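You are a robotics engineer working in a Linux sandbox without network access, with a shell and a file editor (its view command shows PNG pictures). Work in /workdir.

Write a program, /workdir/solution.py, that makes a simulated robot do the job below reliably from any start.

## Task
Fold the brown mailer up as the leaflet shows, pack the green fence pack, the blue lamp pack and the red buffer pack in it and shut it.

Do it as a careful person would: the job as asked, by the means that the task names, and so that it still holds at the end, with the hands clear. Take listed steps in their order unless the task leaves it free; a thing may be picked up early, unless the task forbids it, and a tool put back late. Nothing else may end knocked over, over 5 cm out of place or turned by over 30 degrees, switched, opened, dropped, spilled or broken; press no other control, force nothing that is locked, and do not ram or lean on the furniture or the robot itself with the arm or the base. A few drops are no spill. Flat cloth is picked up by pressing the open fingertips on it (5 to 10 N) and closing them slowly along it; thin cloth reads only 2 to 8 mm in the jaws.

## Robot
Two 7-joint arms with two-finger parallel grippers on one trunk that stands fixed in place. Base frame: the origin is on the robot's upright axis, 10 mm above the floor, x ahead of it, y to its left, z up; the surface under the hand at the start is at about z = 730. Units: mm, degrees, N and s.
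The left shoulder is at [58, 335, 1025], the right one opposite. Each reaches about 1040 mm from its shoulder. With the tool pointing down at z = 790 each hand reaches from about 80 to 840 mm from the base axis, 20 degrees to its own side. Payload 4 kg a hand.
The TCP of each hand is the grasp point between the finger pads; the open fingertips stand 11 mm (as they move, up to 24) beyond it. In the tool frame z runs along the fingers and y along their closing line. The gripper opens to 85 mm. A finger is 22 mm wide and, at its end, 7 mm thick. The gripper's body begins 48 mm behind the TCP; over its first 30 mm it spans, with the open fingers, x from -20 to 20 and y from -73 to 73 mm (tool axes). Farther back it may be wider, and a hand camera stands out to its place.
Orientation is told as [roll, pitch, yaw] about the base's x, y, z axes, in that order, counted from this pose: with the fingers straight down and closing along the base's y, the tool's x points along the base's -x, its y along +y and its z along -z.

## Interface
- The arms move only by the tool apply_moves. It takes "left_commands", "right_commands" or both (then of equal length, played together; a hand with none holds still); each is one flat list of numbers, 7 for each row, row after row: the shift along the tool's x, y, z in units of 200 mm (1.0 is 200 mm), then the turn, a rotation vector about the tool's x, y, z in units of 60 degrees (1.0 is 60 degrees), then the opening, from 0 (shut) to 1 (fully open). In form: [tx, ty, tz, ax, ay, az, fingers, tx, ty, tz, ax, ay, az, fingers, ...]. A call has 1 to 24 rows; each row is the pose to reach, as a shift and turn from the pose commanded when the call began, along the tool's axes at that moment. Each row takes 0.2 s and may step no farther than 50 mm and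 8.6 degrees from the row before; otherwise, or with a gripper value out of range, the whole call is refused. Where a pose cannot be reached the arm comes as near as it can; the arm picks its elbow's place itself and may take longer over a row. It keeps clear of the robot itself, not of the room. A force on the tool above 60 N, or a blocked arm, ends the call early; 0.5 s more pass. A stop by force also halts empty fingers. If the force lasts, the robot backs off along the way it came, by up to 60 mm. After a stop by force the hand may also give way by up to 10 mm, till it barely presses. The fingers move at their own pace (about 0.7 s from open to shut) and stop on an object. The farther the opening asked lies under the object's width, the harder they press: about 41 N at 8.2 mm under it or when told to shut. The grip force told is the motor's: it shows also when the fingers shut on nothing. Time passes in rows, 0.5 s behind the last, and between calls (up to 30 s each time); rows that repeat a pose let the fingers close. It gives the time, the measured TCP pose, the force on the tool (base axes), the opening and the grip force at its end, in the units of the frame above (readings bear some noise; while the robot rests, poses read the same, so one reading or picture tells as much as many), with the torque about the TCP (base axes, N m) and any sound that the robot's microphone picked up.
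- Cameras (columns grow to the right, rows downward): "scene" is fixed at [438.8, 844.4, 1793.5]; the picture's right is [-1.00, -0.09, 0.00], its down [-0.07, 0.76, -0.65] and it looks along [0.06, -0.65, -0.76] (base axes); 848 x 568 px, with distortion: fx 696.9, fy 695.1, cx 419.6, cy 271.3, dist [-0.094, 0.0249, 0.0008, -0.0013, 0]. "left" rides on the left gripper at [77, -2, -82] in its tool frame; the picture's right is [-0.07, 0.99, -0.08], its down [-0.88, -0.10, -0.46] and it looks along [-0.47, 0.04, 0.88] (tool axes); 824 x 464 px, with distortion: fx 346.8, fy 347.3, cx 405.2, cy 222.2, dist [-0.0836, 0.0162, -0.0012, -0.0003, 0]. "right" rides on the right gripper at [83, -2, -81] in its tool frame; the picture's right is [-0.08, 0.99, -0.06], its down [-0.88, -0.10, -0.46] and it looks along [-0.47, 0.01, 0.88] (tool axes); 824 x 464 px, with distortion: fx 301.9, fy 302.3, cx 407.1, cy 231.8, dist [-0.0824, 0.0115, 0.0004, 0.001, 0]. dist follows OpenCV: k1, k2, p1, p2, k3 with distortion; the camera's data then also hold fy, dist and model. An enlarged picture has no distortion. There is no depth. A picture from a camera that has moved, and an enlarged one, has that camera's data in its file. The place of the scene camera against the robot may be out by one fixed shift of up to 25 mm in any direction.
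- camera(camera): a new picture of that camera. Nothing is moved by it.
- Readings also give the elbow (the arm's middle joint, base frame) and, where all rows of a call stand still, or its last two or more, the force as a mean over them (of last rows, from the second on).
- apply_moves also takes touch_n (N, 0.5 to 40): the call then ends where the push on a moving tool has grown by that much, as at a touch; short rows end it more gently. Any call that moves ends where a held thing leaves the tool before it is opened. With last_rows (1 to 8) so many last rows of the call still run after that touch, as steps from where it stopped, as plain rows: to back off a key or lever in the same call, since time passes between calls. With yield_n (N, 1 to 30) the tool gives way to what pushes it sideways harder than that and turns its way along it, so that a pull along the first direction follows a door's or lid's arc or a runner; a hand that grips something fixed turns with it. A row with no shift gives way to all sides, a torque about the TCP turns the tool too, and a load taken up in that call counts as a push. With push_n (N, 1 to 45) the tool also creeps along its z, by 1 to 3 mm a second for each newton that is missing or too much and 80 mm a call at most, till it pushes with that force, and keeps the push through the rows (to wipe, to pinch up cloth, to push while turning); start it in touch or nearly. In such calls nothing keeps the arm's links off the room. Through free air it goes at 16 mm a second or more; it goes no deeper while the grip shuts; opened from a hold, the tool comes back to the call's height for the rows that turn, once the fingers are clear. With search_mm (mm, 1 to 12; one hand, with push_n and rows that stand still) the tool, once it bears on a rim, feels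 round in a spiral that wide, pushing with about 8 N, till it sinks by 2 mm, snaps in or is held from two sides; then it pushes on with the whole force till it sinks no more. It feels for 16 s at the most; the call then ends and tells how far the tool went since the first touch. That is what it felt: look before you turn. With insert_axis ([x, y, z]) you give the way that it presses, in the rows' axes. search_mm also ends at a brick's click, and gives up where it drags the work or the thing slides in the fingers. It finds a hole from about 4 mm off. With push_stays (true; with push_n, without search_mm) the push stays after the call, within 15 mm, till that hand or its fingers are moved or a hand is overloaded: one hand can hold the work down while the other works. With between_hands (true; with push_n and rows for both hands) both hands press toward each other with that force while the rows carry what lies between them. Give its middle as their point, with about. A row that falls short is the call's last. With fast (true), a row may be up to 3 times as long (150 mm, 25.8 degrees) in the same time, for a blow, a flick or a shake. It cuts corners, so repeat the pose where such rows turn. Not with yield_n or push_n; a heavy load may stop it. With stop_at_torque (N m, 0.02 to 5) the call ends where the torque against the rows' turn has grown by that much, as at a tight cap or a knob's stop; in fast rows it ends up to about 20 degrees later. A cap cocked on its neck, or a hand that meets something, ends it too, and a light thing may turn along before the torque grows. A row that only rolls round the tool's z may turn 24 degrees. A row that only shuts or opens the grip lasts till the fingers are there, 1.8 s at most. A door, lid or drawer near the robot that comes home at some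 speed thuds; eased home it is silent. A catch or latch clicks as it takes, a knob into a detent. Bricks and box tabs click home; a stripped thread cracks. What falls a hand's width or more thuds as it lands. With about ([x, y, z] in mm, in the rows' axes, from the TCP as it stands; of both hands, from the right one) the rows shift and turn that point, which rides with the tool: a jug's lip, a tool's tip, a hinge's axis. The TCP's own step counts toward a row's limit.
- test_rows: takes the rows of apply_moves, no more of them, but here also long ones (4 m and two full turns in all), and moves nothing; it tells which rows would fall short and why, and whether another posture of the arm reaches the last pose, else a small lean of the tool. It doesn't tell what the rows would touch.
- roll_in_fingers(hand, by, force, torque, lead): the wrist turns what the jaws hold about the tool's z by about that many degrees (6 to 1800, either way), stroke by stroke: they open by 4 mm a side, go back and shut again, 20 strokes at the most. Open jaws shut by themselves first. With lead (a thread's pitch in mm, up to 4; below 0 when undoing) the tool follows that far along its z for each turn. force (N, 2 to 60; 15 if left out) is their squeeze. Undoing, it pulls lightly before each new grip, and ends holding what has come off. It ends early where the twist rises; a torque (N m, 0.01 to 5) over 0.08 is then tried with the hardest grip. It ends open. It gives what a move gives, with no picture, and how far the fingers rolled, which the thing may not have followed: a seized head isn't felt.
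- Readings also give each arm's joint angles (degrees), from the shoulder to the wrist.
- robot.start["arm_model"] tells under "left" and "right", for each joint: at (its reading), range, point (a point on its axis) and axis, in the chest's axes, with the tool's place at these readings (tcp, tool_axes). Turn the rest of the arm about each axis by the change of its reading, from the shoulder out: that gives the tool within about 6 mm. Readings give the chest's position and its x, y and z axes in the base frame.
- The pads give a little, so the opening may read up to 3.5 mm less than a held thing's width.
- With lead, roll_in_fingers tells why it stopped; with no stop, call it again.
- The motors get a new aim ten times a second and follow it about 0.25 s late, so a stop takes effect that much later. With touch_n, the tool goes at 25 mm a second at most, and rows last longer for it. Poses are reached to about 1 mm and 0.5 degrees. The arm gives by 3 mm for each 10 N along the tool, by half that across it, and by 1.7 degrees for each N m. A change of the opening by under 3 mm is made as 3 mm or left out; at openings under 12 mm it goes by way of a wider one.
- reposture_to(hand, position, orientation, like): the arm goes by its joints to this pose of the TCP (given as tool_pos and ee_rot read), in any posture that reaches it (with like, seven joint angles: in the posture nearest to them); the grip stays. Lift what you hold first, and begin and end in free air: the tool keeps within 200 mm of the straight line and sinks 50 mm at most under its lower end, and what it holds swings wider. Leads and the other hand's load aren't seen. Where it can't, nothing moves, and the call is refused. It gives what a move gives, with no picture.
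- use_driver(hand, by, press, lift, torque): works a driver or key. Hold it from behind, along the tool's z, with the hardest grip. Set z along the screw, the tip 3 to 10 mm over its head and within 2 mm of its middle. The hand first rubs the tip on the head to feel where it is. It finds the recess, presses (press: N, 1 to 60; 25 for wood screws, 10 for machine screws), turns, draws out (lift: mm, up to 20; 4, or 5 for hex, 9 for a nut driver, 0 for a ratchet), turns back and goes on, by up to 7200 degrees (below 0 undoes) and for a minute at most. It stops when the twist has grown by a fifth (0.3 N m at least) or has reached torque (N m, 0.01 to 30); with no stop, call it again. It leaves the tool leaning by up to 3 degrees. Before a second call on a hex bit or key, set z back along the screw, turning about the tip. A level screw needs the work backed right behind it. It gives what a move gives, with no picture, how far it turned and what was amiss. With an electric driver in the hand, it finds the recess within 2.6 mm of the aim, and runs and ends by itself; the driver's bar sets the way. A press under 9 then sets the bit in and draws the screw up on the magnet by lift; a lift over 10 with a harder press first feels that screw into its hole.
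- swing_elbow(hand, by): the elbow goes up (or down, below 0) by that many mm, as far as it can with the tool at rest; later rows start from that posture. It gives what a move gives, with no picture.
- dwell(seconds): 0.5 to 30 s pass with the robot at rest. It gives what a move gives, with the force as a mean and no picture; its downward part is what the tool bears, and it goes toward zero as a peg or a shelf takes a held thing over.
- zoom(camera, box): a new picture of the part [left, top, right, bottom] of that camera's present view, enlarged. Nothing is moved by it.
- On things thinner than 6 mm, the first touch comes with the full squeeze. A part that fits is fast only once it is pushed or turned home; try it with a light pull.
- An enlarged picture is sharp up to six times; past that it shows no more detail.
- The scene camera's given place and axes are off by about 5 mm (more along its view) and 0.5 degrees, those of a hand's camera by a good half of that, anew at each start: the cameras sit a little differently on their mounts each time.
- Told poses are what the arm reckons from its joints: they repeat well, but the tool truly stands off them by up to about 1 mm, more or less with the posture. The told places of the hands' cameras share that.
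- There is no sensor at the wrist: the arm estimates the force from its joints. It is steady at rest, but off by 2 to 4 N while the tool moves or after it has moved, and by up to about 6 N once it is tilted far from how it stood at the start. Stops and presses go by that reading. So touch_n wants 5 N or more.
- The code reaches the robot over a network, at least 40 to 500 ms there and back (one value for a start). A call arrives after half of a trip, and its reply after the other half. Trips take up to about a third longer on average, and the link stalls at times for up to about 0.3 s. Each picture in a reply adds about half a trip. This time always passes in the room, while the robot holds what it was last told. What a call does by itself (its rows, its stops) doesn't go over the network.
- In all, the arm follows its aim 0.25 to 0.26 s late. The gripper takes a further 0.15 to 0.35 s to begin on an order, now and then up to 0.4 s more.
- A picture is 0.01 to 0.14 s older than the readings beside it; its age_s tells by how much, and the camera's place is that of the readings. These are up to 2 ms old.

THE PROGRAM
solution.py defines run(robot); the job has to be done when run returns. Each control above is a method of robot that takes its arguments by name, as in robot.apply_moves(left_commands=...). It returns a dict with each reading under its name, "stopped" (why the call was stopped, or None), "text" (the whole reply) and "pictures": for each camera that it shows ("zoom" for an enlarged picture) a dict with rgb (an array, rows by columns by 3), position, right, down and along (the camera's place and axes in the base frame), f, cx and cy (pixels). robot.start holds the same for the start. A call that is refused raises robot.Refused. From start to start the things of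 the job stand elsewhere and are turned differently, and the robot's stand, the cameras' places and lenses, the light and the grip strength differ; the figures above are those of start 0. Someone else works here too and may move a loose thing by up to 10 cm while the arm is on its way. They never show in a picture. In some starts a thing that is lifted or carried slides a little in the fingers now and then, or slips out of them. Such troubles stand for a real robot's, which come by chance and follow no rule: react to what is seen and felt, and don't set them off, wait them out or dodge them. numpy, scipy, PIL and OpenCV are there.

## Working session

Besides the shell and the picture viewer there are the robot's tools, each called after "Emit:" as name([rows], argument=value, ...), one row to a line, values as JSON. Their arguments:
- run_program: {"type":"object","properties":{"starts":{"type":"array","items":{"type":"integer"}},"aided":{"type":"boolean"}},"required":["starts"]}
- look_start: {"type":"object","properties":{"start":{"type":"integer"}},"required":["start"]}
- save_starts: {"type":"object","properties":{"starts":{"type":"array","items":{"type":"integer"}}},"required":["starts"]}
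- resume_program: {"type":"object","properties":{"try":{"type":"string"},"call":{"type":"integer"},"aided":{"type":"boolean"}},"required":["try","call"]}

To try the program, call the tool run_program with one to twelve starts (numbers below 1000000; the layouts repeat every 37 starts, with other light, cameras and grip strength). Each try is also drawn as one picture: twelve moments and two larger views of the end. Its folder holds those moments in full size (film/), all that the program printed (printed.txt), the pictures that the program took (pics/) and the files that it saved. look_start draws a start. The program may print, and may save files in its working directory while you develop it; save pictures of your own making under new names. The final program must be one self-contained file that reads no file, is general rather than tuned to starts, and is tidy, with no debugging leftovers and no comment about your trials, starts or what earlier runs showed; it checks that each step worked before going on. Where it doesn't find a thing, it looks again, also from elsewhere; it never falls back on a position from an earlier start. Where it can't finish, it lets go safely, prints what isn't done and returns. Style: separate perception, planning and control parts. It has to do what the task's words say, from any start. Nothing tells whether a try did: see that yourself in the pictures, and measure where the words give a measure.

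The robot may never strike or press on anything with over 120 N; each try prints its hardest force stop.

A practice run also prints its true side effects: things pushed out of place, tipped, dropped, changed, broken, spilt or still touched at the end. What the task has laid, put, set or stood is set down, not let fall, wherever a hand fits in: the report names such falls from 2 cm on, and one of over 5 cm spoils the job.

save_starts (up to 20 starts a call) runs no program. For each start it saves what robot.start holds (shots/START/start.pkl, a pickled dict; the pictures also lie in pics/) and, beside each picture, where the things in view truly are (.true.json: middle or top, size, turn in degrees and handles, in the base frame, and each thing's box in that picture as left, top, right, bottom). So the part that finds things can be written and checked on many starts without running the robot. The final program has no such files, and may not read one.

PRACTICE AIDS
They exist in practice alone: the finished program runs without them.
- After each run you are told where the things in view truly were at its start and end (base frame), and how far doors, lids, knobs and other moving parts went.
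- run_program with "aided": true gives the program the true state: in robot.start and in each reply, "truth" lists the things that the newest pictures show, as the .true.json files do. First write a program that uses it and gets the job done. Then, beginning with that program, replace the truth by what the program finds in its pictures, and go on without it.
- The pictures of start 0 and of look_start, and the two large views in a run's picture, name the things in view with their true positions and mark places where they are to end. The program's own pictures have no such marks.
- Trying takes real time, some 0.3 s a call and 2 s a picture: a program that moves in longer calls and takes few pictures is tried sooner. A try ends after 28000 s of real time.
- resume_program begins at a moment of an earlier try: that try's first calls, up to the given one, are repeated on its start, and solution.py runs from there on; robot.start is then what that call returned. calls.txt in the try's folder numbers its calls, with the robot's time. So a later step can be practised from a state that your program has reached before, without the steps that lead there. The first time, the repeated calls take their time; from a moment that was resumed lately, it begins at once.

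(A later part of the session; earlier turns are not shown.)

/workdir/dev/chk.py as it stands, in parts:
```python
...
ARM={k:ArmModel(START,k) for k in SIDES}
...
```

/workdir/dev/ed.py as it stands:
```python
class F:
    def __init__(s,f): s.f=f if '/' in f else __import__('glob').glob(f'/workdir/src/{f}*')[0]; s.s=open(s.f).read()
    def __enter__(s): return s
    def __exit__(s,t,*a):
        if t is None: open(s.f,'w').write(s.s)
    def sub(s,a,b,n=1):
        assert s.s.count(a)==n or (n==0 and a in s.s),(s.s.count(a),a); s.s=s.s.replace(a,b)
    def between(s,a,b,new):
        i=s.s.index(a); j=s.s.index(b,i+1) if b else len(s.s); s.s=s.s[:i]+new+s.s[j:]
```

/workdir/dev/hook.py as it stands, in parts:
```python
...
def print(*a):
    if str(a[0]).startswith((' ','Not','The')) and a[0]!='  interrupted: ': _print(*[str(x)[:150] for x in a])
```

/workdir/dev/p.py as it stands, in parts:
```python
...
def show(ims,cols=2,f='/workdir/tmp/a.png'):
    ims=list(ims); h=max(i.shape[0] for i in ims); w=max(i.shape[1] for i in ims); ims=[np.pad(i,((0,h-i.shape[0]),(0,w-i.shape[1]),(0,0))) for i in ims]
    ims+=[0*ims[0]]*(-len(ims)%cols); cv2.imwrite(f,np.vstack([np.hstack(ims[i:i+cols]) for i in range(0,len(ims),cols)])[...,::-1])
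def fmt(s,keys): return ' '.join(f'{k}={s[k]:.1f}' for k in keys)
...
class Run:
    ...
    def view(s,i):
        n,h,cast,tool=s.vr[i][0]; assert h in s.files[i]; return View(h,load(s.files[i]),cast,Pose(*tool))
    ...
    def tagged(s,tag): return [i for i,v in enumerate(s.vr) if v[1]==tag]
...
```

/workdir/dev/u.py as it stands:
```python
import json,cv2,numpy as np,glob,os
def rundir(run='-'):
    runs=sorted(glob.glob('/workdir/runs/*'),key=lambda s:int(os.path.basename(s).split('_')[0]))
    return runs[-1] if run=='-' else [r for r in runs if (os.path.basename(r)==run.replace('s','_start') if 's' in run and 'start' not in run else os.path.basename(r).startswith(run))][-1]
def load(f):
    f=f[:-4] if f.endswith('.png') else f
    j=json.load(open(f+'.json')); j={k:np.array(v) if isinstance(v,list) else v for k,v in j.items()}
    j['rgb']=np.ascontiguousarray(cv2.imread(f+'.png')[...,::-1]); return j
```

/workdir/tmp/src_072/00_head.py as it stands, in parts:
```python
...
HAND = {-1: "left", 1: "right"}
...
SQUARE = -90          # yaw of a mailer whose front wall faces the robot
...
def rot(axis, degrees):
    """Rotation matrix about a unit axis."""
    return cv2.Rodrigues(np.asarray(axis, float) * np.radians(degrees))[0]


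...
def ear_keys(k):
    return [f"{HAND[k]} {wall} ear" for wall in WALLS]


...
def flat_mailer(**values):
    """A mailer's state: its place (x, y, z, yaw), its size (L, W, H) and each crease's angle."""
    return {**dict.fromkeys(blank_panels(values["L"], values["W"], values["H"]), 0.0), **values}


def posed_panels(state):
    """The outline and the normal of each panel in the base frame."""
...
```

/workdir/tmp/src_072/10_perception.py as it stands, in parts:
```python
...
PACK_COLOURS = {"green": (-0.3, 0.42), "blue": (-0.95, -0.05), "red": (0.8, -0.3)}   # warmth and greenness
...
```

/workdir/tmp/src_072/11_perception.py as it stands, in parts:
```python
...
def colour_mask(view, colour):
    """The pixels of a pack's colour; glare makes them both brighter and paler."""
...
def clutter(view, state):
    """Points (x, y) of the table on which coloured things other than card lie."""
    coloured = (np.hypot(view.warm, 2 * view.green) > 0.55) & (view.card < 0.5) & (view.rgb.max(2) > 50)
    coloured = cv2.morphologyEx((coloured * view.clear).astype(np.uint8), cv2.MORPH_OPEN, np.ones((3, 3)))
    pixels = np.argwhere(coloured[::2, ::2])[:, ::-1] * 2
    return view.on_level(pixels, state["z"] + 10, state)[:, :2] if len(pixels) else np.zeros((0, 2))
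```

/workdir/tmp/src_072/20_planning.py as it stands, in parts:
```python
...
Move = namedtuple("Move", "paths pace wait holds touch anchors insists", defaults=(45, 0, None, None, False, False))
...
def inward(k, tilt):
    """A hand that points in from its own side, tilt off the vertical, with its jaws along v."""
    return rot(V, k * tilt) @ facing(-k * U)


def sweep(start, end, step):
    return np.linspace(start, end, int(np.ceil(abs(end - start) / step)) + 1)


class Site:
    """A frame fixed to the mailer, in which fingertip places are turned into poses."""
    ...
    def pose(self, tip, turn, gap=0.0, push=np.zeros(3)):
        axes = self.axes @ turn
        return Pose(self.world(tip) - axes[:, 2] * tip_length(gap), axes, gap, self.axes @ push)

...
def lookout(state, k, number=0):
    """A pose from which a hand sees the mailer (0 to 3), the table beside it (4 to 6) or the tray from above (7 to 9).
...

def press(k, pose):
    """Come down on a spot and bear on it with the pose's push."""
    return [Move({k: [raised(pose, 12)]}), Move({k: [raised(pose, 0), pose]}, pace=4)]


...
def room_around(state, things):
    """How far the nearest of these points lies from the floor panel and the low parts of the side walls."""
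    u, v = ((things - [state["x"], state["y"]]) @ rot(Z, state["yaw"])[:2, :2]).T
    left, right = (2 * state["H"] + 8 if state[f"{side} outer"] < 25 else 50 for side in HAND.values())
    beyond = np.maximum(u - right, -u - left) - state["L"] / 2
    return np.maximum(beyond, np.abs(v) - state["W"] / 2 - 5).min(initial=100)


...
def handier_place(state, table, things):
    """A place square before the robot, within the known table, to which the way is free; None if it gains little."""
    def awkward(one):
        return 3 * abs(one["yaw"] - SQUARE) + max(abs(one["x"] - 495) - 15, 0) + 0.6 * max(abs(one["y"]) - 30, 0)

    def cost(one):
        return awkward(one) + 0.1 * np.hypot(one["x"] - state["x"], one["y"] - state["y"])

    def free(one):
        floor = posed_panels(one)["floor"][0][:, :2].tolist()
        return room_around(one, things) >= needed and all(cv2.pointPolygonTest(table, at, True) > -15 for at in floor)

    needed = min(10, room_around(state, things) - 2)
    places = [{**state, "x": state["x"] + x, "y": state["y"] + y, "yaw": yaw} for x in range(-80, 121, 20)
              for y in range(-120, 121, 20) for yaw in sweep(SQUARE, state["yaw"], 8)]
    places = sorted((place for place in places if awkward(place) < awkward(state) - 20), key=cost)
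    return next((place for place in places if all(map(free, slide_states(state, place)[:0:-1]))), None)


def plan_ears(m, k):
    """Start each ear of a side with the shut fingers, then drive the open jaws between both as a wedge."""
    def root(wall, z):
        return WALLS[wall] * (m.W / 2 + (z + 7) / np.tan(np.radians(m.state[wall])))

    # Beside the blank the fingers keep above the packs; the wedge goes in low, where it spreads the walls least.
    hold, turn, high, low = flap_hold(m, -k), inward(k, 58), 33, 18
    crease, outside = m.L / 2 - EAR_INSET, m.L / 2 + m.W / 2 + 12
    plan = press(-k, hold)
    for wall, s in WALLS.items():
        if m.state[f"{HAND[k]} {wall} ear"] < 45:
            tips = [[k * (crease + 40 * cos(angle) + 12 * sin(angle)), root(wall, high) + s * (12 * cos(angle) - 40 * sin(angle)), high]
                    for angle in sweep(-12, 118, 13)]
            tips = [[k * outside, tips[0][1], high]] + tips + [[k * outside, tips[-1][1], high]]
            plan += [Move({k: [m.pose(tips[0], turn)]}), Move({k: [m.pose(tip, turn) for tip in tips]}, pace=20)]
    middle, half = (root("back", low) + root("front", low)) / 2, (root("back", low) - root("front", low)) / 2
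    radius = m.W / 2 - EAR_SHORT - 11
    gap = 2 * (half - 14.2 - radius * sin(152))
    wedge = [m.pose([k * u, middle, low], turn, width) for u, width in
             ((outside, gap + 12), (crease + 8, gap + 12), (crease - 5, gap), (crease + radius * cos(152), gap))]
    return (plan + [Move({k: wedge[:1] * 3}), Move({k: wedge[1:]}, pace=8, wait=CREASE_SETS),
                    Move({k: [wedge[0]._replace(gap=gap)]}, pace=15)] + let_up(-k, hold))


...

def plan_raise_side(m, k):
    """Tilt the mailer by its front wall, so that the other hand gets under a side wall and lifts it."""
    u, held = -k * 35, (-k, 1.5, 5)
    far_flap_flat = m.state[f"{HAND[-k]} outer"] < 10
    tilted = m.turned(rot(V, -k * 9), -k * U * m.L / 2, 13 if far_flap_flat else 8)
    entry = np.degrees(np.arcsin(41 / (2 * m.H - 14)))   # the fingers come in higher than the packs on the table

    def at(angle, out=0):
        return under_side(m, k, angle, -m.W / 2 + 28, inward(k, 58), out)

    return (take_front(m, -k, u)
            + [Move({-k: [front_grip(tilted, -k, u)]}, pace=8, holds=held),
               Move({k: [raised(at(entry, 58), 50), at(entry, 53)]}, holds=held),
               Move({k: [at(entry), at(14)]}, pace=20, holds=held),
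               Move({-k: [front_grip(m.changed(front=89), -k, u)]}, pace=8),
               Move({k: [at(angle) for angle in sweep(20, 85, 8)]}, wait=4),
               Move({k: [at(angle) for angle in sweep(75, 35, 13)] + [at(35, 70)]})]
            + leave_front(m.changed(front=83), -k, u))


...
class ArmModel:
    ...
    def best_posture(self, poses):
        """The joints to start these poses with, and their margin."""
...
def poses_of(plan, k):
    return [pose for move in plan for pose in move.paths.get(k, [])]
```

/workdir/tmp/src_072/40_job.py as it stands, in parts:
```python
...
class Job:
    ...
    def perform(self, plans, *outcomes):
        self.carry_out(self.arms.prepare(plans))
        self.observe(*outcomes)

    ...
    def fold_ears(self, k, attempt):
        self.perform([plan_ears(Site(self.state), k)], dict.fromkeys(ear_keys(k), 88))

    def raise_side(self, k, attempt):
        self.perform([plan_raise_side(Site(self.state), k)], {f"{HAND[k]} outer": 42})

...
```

View /workdir/tmp/a.png

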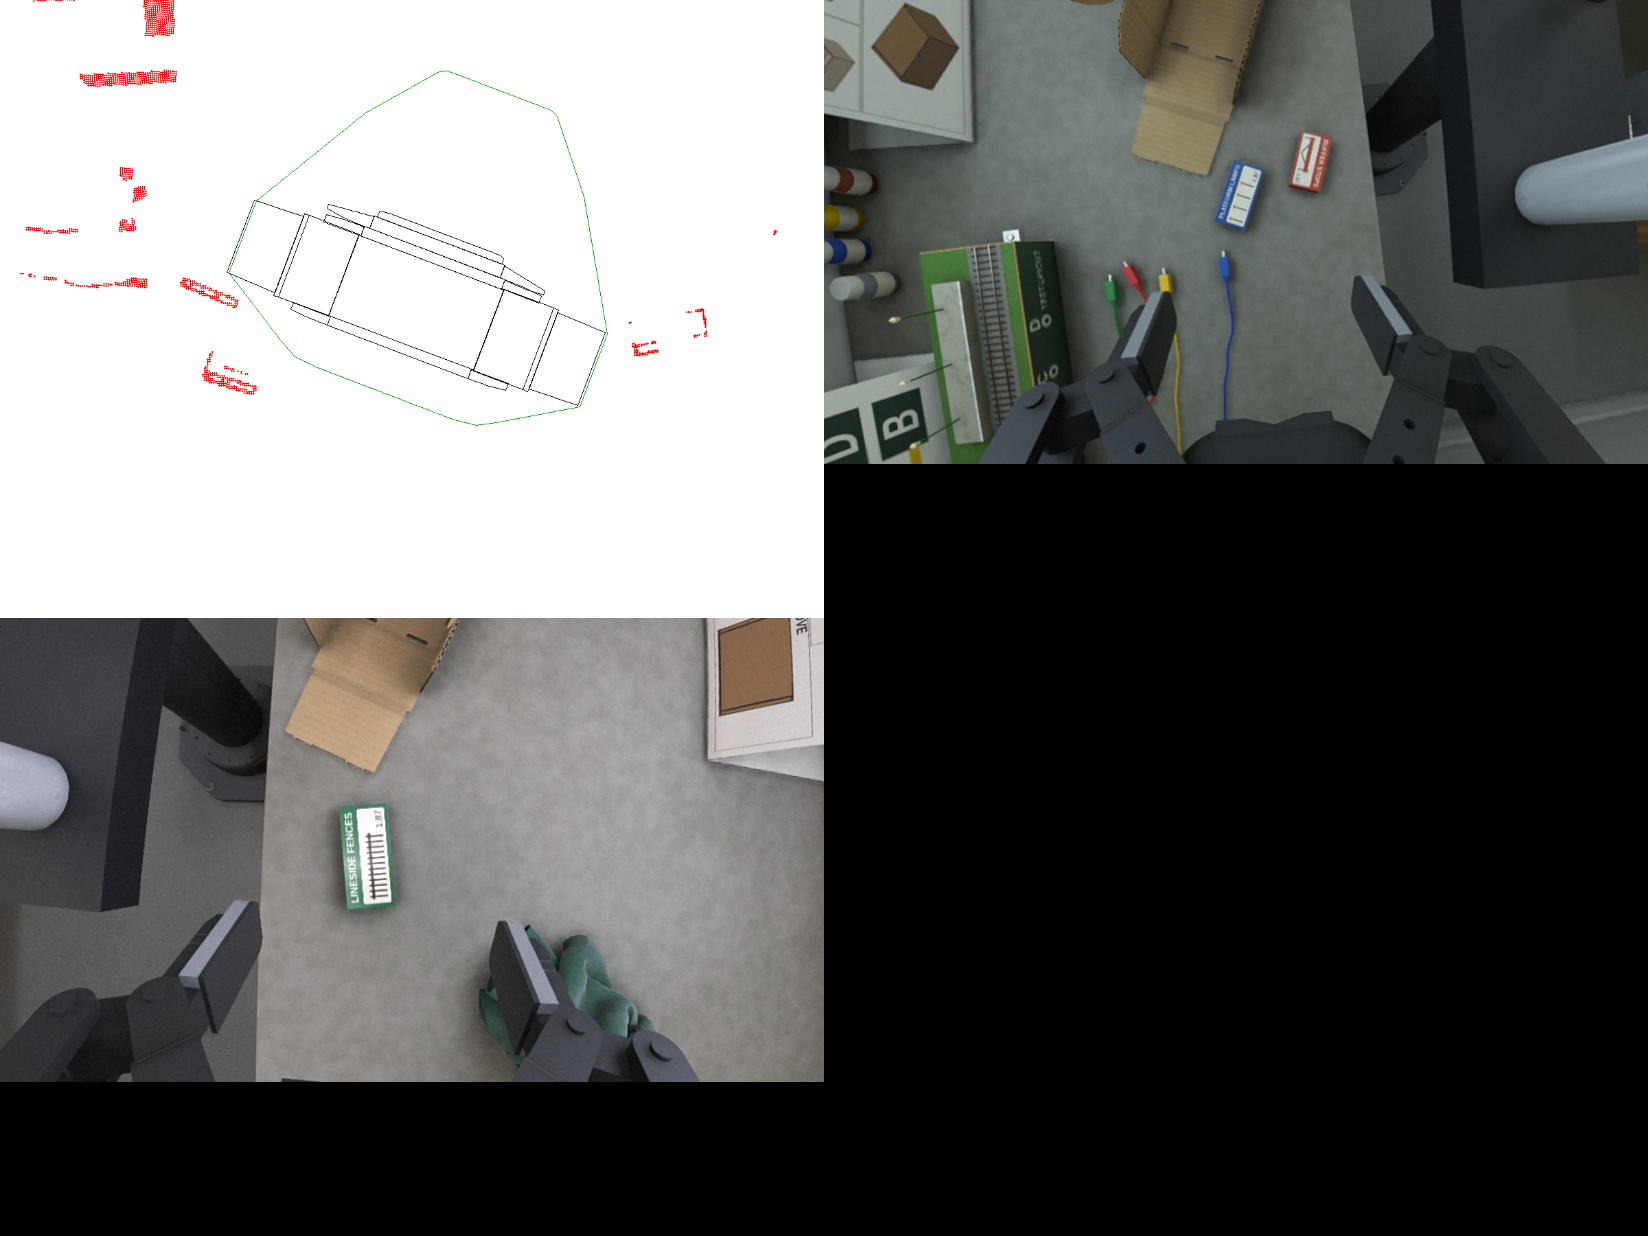

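```bash
cd /workdir && cat dev/chk.py | head -50; cat $(ls -d tries/*073* 2>/dev/null | head -1)/printed.txt 2>/dev/null | head -5; python3 - <<'E'
import sys; sys.path.insert(0,'/workdir/dev')
from u import rundir
print(open(rundir('073s15')+'/printed.txt').read()[:2500])
E
```

```text
"""offline reach and clearance check of all plans"""
import sys; sys.path.insert(0,'/workdir/dev')
from p import *
from lib0 import START
ARM={k:ArmModel(START,k) for k in SIDES}
def boxes(g):
    t=tip_length(g); w=61+g*13/85; B=[]
    for s in SIDES:
        for x,y0,y1,z0,z1 in ((11,g/2,g/2+7,0,6.5),(11,g/2,g/2+12.5,6.5,40),(14,g/2+4,g/2+31.5,46,60),(17,g/2+4,(g/2+31.5+w)/2,60,76)):
            B.append((-x,x,min(s*y0,s*y1),max(s*y0,s*y1),t-z1,t-z0))
    B+=[(-19.5,19.5,-w,w,-85,-58),(-19.5,19.5,-40,40,-100,-48),(-34,34,-34,34,-150,-90),(-42,42,-42,42,-320,-150),(-52,-29,-20,20,-119,-83),(65,97,-22,22,-114,-82),(30,70,-15,15,-150,-105)]
    return np.array(B)
def cloud(g):
    P=[]
    for b in boxes(g):
        a=[np.linspace(b[i],b[i+1],max(2,int((b[i+1]-b[i])/9)+2)) for i in (0,2,4)]; G=np.stack(np.meshgrid(*a,indexing='ij'),-1); m=np.ones(G.shape[:3],bool); m[1:-1,1:-1,1:-1]=False; P.append(G[m])
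    return np.concatenate(P)
cloud=lru_cache(None)(cloud)
def dist(pose,P,skip=0):
    q=(P-pose.p)@pose.R; B=boxes(pose.gap); B=B[B[:,5]<tip_length(pose.gap)-skip+.1]; d=np.maximum(B[:,0::2,None]-q.T,q.T-B[:,1::2,None]); return (np.linalg.norm(np.maximum(d,0),axis=1)+np.minimum(d.max(1),0)).min()
def pts(pose): return cloud(round(pose.gap))@pose.R.T+pose.p
def card(state):
    P=[]
    for o,n in posed_panels(state).values():
        c=o.mean(0)
        for f in (1,.8,.6,.3):
            for a,b in zip(o,np.roll(o,1,0)): P.append(c+f*(np.linspace(a,b,int(np.linalg.norm(a-b)*f/7)+2)-c))
    return np.concatenate(P)
def steps(s,norm):
    k=lid_side(s)*(1 if norm>0 else -1); m=Site(s)
    yield 'front',s,plan_front(m,-k,0),(s:={**s,'front':83})
    yield 'braise',s,plan_raise_back(Site(s),k,0,0),(s:={**s,'back':45})
    yield 'bover',s,plan_overfold_back(Site(s),k),(s:={**s,'back':82})
    g={**s,'yaw':-90,'x':np.clip(s['x'],470,520)}
    yield 'slide',s,plan_slide(Site(s),-k,Site(g)),(s:=g)
    for k in SIDES: yield 'ears',s,plan_ears(Site(s),k),(s:={**s,HAND[k]+' front ear':88,HAND[k]+' back ear':88})
    for k in SIDES: yield 'sraise',s,plan_raise_side(Site(s),k),(s:={**s,HAND[k]+' outer':44})
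    if norm<0: return
    s={**s,'back':72}
    yield 'str',s,plan_straighten(Site(s),1,'back'),(s:={**s,'back':81})
    for k in SIDES: yield 'lock',s,plan_lock_side(Site(s),k),(s:={**s,HAND[k]+' outer':90,HAND[k]+' top':90,HAND[k]+' inner':90,'front':90,'back':88})
    yield 'tuck',s,plan_tuck(Site(s),-1),(s:={**s,'tuck':62})
    for k in SIDES: yield 'wing',s,plan_wing(Site(s),k),(s:={**s,HAND[k]+' wing':92})
    yield 'shut',s,plan_shut(Site(s),1,0),(s:={**s,'lid':90})
def why(arm,q,plan,k,first,last):
    cur=first; worst=(99,)
    for i,mv in enumerate(plan+[Move({k:[last]})]):
        if k not in mv.paths: continue
        rows=fill_rows({k:cur},{k:mv.paths[k]},60,15)[k]; cur=rows[-1]
        for j,p in enumerate(rows):
x=508 y=-9 yaw=-111 L=226 W=124 H=78 [-0.3 -0.1 -0.3  0.1  0.7  0.4]
 1a@41 F=84 ; 2a@66 F=80 B=45 lid=1 lw~2 rw=7 ; 3a@79 B=80 lid=0 ; 4a@86 ; 5a@104 F=78 B=74 lfe=89 lbe=89 ;   ! 108 right hand OOR: row 7 (row 7: joint 4 at its end (1 is at the shoulder); short by 10.0 mm and 1.0 degrees)
   ! 109 right hand OOR: row 1 (row 1: joint 4 at its end (1 is at the shoulder); short by 10.0 mm and 1.0 degrees)
  interrupted: the right hand fell short
 6a@115 rfe~-3 rbe=-1 ; 6a@122 ;   ! 125 right hand OOR: row 7 (row 7: joint 4 at its end (1 is at the shoulder); short by 10.0 mm and 1.0 degrees)
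   ! 126 right hand OOR: row 1 (row 1: joint 4 at its end (1 is at the shoulder); short by 9.0 mm and 1.0 degrees)
  interrupted: the right hand fell short
 6b@132 rfe~0 rbe=-1 ; 6b@139 ;   ! 142 right hand OOR: row 7 (row 7: joint 4 at its end (1 is at the shoulder); short by 9.0 mm and 1.0 degrees)
   ! 143 right hand OOR: row 1 (row 1: joint 4 at its end (1 is at the shoulder); short by 8.0 mm and 1.0 degrees)
  interrupted: the right hand fell short
 6c@149 rfe~0 rbe=-1 ; 6c@156 ;   ! 159 right hand OOR: row 7 (row 7: joint 4 at its end (1 is at the shoulder); short by 10.0 mm and 1.0 degrees)
   ! 160 right hand OOR: row 1 (row 1: joint 4 at its end (1 is at the shoulder); short by 9.0 mm and 1.0 degrees)
  interrupted: the right hand fell short
 6d@166 rfe~0 rbe=-1 ;Not done: fold the right ears in, lift the left wall, lift the right wall, square the mailer up, lock one side wall, lock the other side wall, put the
```

```bash
cd /workdir && sed -n 50,80p dev/chk.py; cat > tmp/a2.py <<'E'
import sys; sys.argv=['x','none']
src=open('/workdir/dev/chk.py').read(); exec(src[:src.index('def why')])
def mg(plan,s,k):
    a=lookout(s,k); return ARM[k].best_posture([a]+poses_of(plan,k)+[a])[1]
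base=flat_mailer(x=500,y=0,z=738,yaw=-90,L=226,W=126,H=78,front=82,back=80)
print('right ears: margin right/left hand')
for y in (-100,0,100):
  print('y',y,'   x=',list(range(420,661,40)))
  for yaw in (-120,-110,-100,-90,-80):
    o=[]
    for x in range(420,661,40):
        s={**base,'x':x,'y':y,'yaw':yaw}; p=plan_ears(Site(s),1); o.append('%4d/%3d'%(max(-99,mg(p,s,1)),max(-99,mg(p,s,-1))))
    print(yaw,' '.join(o))
E
time python3 tmp/a2.py
```

```text
        for j,p in enumerate(rows):
            q,miss,el=arm.solve(q,p,3); m=[*np.minimum(q-arm.limits[:,0],arm.limits[:,1]-q),26-10*miss,(-k*el[1]-80)/5,(el[2]-950)/8]
            worst=min(worst,(min(m),'1234567mez'[int(np.argmin(m))],i,j,len(rows)))
    return '%.0f q%s m%d:%d/%d'%worst
def reach(x,y,yaw,D=(212,130,74),norm=15):
    o=f'{x} {y} {yaw}:'
    for n,s,plan,e in steps(flat_mailer(x=x,y=y,z=740,yaw=yaw,L=D[0],W=D[1],H=D[2]),norm):
        for k in SIDES:
            q,mg=ARM[k].best_posture([lookout(s,k)]+poses_of(plan,k)+[lookout(e,k)])
            if mg<12: o+=f' {n}{"LR"[k>0]}({why(ARM[k],q,plan,k,lookout(s,k),lookout(e,k))}@{q[2]:.0f})'
    print(o)
def clear(x,y,yaw,D,norm=15):
    print(x,y,yaw,D)
    for n,s,plan,e in steps(flat_mailer(x=x,y=y,z=740,yaw=yaw,L=D[0],W=D[1],H=D[2]),norm):
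        cur={k:lookout(s,k) for k in SIDES}; plan=plan+[Move({k:[lookout(e,k)] for k in SIDES})]; C0,C1=card(s),card(e); o=''; hh=(99,0); low=99
        idx={k:[i for i,mv in enumerate(plan) if k in mv.paths] for k in SIDES}
        for i,mv in enumerate(plan):
            rows=fill_rows(cur,mv.paths,15,8); worst={}
            for j in range(len(next(iter(rows.values())))):
                cur={**cur,**{k:rows[k][j] for k in rows}}; hh=min(hh,(dist(cur[1],pts(cur[-1])),i))
                for k in rows:
                    c=cloud(round(cur[k].gap)); low=min(low,pts(cur[k])[c[:,2]<-25,2].min()-740)
                    for C,on in ((C0,i in idx[k][:1]),(C1,i in idx[k][-2:])):
                        if on: worst[k]=min(worst.get(k,(99,0)),(dist(cur[k],C,0 if i==idx[k][-1] else 40),j))
            o+=''.join(f' m{i}{"LR"[k>0]}:{d:.0f}@{j}/{len(rows[k])}' for k,(d,j) in worst.items() if d<12)
        if o or hh[0]<20 or low<22: print('  ',n,f'hands {hh[0]:.0f}@m{hh[1]} low {low:.0f}',o)
if __name__=='__main__':
    if 'r' in sys.argv[1]:
        for c in ((480,0,-90),(547,126,-149),(591,-9,-62),(382,-165,-80),(568,118,-67),(518,-63,-53),(590,0,-90),(380,150,-120),(380,-100,-130),(400,100,-55),(580,-150,-125)): reach(*c); reach(*c,norm=-1)
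    if 'c' in sys.argv[1]:
        for c in ((480,0,-90,(196,121,81)),(480,0,-149,(228,136,81)),(480,0,-60,(196,136,66))): clear(*c)
right ears: margin right/left hand
y -100    x= [420, 460, 500, 540, 580, 620, 660]
-120  -19/ 25  -13/ 25   -7/ 25   -1/ 25    4/ 22   10/ 22   16/ 17
-110   -5/ 25    0/ 25    5/ 25   11/ 25   17/ 24   21/ 21   21/ 21
-100    7/ 25   12/ 25   18/ 25   23/ 25   23/ 25   20/ 24   21/ 20
-90   19/ 23   25/ 25   23/ 25   21/ 25   21/ 25   17/ 25  -18/ 23
-80   24/ 17   22/ 24   22/ 25   18/ 25    4/ 25  -99/ 25  -99/ 24
y 0    x= [420, 460, 500, 540, 580, 620, 660]
-120  -99/ 25  -39/ 25  -16/ 25   -9/ 25   -2/ 22    4/ 21   11/ 16
-110  -15/ 25   -8/ 25   -1/ 25    4/ 25   11/ 24   17/ 21   19/ 20
-100   -1/ 25    4/ 25   11/ 25   18/ 25   22/ 25   21/ 23   24/ 20
-90   11/ 25   18/ 25   24/ 25   23/ 25   20/ 25   20/ 25   15/ 22
-80   24/ 20   24/ 25   21/ 25   20/ 25   16/ 25  -65/ 25  -99/ 24
y 100    x= [420, 460, 500, 540, 580, 620, 660]
-120  -99/ 25  -81/ 25  -14/ 25   -7/ 23    0/ 23    5/ 19   12/ 10
-110  -19/ 25  -11/ 25   -4/ 25    2/ 24    9/ 22   16/ 22   17/ 18
-100   -5/ 25    1/ 25    8/ 25   15/ 25   18/ 24   20/ 21   20/ 21
-90    8/ 25   15/ 25   22/ 25   23/ 25   21/ 25   22/ 23   18/ 20
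-80   21/ 25   25/ 25   23/ 25   22/ 25   18/ 25  -20/ 25  -99/ 22
real	0m14.902s
user	0m15.038s
sys	0m0.056s
```

```bash
cd /workdir && cat > tmp/a3.py <<'E'
exec(open('/workdir/dev/p.py').read())
for s in range(20):
    T={}
    for f in glob.glob(f'/workdir/shots/{s}/pics/*.true.json'):
        d=json.load(open(f)); d=d if isinstance(d,list) else d.get('things',d.get('truth'))
        for e in d: T[e['name']]=e
    m=T['brown mailer']
    print(s,np.round(m['centre'][:2]),round(m['yaw']),[ (np.round(e['centre'][:2]).astype(int).tolist(),round(e['yaw'])) for n,e in T.items() if 'pack' in n], [n for n in T if 'pack' not in n and 'mailer' not in n])
E
python3 tmp/a3.py
```

```text
0 [479.  -8.] -121 [([364, -362], 77), ([425, 328], -78), ([541, 294], 77)] ['blue plug']
1 [547. 126.] -149 [([471, 398], -43), ([534, -269], 99), ([347, 400], 105)] ['red plug', 'blue plug', 'yellow plug']
2 [591.  -9.] -62 [([460, 345], -69), ([565, -351], 95), ([542, 359], 111)] ['blue plug']
3 [484.  88.] -114 [([464, 444], -73), ([439, -224], -99), ([326, 451], -67)] ['blue plug', 'red plug', 'yellow plug']
4 [386. -65.] -79 [([320, 275], -82), ([390, 289], -79), ([333, -420], -64)] ['red plug']
5 [404. -86.] -95 [([350, -455], -73), ([286, 231], -61), ([393, 263], -80)] ['blue plug', 'red plug']
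6 [467.  24.] -61 [([367, 396], -68), ([469, -359], -52), ([451, 396], -74)] ['blue plug', 'yellow plug', 'red plug', 'green plug']
7 [537.  90.] -95 [([451, -294], -107), ([543, 454], -61), ([421, 430], -81)] ['blue plug']
8 [447.  47.] -96 [([403, 382], -77), ([432, -298], -91), ([292, 401], -83)] []
9 [433. -39.] -85 [([469, 331], 71), ([371, 307], 68), ([390, -352], -97)] ['blue plug', 'red plug', 'yellow plug']
10 [ 469. -114.] -95 [([470, 225], -106), ([583, 239], -86), ([343, -458], -130)] []
11 [568. 118.] -67 [([554, -185], 104), ([413, 470], -83), ([550, 428], 128)] ['blue plug']
12 [ 528. -101.] -81 [([407, -437], 92), ([450, 268], 82), ([560, 218], -90)] ['blue plug']
13 [536. -72.] -105 [([547, 315], -104), ([646, 261], -70), ([414, -382], -137)] []
14 [518. -63.] -53 [([470, 298], 96), ([502, -393], 109), ([384, 255], -103)] ['blue plug', 'red plug']
15 [508.  -9.] -111 [([467, -374], 99), ([510, 301], -112), ([408, 262], 72)] []
16 [549.  49.] -76 [([419, 350], -96), ([500, 401], -84), ([514, -265], -104)] ['blue plug', 'yellow plug', 'red plug']
17 [ 382. -165.] -80 [([392, 198], -137), ([318, -463], 86), ([503, 160], 79)] ['blue plug']
18 [437. -91.] -95 [([337, 229], -86), ([434, -432], -85), ([431, 244], -56)] []
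19 [515. -13.] -103 [([534, -325], 155), ([382, 306], 89), ([464, 337], -88)] ['blue plug', 'yellow plug']
```

```bash
cd /workdir && cat > tmp/e.py <<'E'
exec(open('/workdir/dev/ed.py').read())
with F('20') as f:
    f.sub('''        return 3 * abs(one["yaw"] - SQUARE) + max(abs(one["x"] - 495) - 15, 0) + 0.6 * max(abs(one["y"]) - 30, 0)
''','''        return (3 * abs(one["yaw"] - SQUARE) + max(480 - one["x"], far * (one["x"] - 510), one["x"] - 565, 0)
                + 0.6 * max(abs(one["y"]) - 30, 0))
''')
    f.sub('''    needed = min(10, room_around(state, things) - 2)
    places = [{**state, "x": state["x"] + x, "y": state["y"] + y, "yaw": yaw} for x in range(-80, 121, 20)
              for y in range(-120, 121, 20) for yaw in sweep(SQUARE, state["yaw"], 8)]
''','''    # While the side walls lie flat there is little room to turn, and the next steps can be done farther away, too.
    needed, far = min(10, room_around(state, things) - 2), 0.3 if state["left outer"] < 25 else 1
    places = [{**state, "x": state["x"] + x, "y": state["y"] + y, "yaw": yaw} for x in range(-100, 141, 20)
              for y in range(-120, 121, 20) for yaw in sweep(SQUARE, state["yaw"], 6)]
''')
    f.sub('def plan_ears(m, k):','def plan_ears(m, k, swivel):')
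    f.sub('''            plan += [Move({k: [m.pose(tips[0], turn)]}), Move({k: [m.pose(tip, turn) for tip in tips]}, pace=20)]''',
'''            stroke = [m.pose(tip, rot(Z, swivel) @ turn) for tip in tips]
            plan += [Move({k: stroke[:1]}), Move({k: stroke}, pace=20)]''')
    f.sub('def plan_raise_side(m, k):','def plan_raise_side(m, k, swivel):')
    f.sub('-m.W / 2 + 28, inward(k, 58), out)','-m.W / 2 + 28, rot(Z, swivel) @ inward(k, 58), out)')
    f.sub('''def press(k, pose):''','''def swivels(state):
    """Turns about the vertical that ease the reach of a hand beside a mailer that lies askew."""
    return sweep(0, np.clip(SQUARE - state["yaw"], -16, 16), 8)


def press(k, pose):''')
with F('40') as f:
    f.sub('''        self.perform([plan_ears(Site(self.state), k)], dict.fromkeys(ear_keys(k), 88))''',
'''        plans = [plan_ears(Site(self.state), k, swivel) for swivel in swivels(self.state)]
        self.perform(plans, dict.fromkeys(ear_keys(k), 88))''')
    f.sub('''        self.perform([plan_raise_side(Site(self.state), k)], {f"{HAND[k]} outer": 42})''',
'''        plans = [plan_raise_side(Site(self.state), k, swivel) for swivel in swivels(self.state)]
        self.perform(plans, {f"{HAND[k]} outer": 42})''')
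with F('11') as f:
    f.sub('''    coloured = (np.hypot(view.warm, 2 * view.green) > 0.55) & (view.card < 0.5) & (view.rgb.max(2) > 50)
''','''    vivid = sum(colour_mask(view, colour) for colour in PACK_COLOURS) + (np.hypot(view.warm, 2 * view.green) > 0.55)
    coloured = (vivid > 0) & (view.card < 0.5) & (view.rgb.max(2) > 50)
''')
E
python3 tmp/e.py; sed -i 's/plan_ears(Site(s),k)/plan_ears(Site(s),k,0)/; s/plan_raise_side(Site(s),k)/plan_raise_side(Site(s),k,0)/' dev/chk.py
cat > tmp/a4.py <<'E'
exec(open('/workdir/dev/p.py').read())
ims=[]
for r in ['063s0','063s5','063s6','064s3','064s4','064s8','064s9','064s10','064s11','073s12','073s13','073s14','073s15','073s16','073s17']:
    R=Run(r)
    for step in (4,9):
        st=[s for s in R.steps if s['step']==step]
        ids=R.tagged(f'{step}a')
        if not st or not ids: continue
        state=st[0]['job']['state']; table=st[0]['job']['table']
        things=np.concatenate([clutter(R.view(i),state) for i in ids[:2]]); t=time.time(); g=handier_place(state,table,things)
        print(r,step,fmt(state,['x','y','yaw']),'room %.0f'%room_around(state,things),'->',g and fmt(g,['x','y','yaw']),'%.1fs'%(time.time()-t))
        I=np.full((600,1200,3),255,np.uint8); P=lambda p:(int(600-p[1]),int(850-p[0]))
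        for p in things: cv2.circle(I,P(p),2,(255,0,0),-1)
        for s,c in ((state,(0,0,0)),(g,(0,0,255))):
            if s:
                for o,_ in posed_panels(s).values(): cv2.polylines(I,[np.array([P(p) for p in o])],True,c,2)
        cv2.putText(I,r,(20,50),0,1.5,(0,0,0),3); ims.append(cv2.resize(I,(400,200),interpolation=cv2.INTER_AREA))
show(ims,4)
E
python3 tmp/a4.py
```

```text
063s0 4 x=482.7 y=-4.1 yaw=-119.6 room -8 -> x=482.7 y=-24.1 yaw=-90.0 0.0s
063s5 4 x=406.2 y=-83.3 yaw=-95.4 room 22 -> x=526.2 y=-63.3 yaw=-90.0 0.0s
063s5 9 x=487.9 y=-81.7 yaw=-89.9 room 100 -> x=487.9 y=-21.7 yaw=-90.0 0.0s
063s6 4 x=469.9 y=20.7 yaw=-61.7 room 48 -> x=489.9 y=20.7 yaw=-90.0 0.0s
064s3 4 x=493.8 y=102.2 yaw=-117.2 room 11 -> x=533.8 y=102.2 yaw=-90.0 0.0s
064s3 9 x=492.4 y=99.3 yaw=-90.3 room 100 -> x=492.4 y=19.3 yaw=-90.0 0.0s
064s4 4 x=387.9 y=-70.1 yaw=-78.9 room 36 -> x=487.9 y=-30.1 yaw=-90.0 0.0s
064s8 4 x=448.5 y=49.6 yaw=-95.9 room 15 -> x=488.5 y=29.6 yaw=-90.0 0.0s
064s9 4 x=431.2 y=-42.4 yaw=-85.5 room -3 -> x=491.2 y=-22.4 yaw=-90.0 0.0s
064s10 4 x=470.1 y=-112.8 yaw=-95.6 room 10 -> x=490.1 y=-112.8 yaw=-90.0 0.0s
064s10 9 x=492.2 y=-115.0 yaw=-90.5 room 100 -> x=492.2 y=-15.0 yaw=-90.0 0.0s
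064s11 4 x=568.3 y=114.3 yaw=-66.6 room 21 -> x=588.3 y=54.3 yaw=-72.5 0.0s
064s11 9 x=568.5 y=33.2 yaw=-74.5 room -1 -> x=548.5 y=53.2 yaw=-90.0 0.0s
073s12 4 x=527.5 y=-103.5 yaw=-81.6 room 10 -> x=507.5 y=-103.5 yaw=-90.0 0.0s
073s12 9 x=488.7 y=-84.5 yaw=-90.8 room 100 -> x=488.7 y=-24.5 yaw=-90.0 0.0s
073s13 4 x=541.0 y=-69.2 yaw=-104.8 room 50 -> x=501.0 y=-29.2 yaw=-90.0 0.0s
073s14 4 x=518.3 y=-64.0 yaw=-52.6 room 50 -> x=518.3 y=-24.0 yaw=-90.0 0.0s
073s15 4 x=509.2 y=-6.1 yaw=-110.7 room 17 -> x=589.2 y=-6.1 yaw=-95.2 0.0s
073s16 4 x=550.4 y=46.6 yaw=-76.9 room 8 -> x=570.4 y=46.6 yaw=-90.0 0.0s
073s16 9 x=550.3 y=46.9 yaw=-90.0 room 89 -> x=510.3 y=26.9 yaw=-90.0 0.0s
073s17 4 x=380.5 y=-163.2 yaw=-79.6 room 14 -> x=480.5 y=-163.2 yaw=-90.0 0.0s
073s17 9 x=480.4 y=-143.6 yaw=-90.7 room 100 -> x=480.4 y=-63.6 yaw=-90.0 0.0s
```

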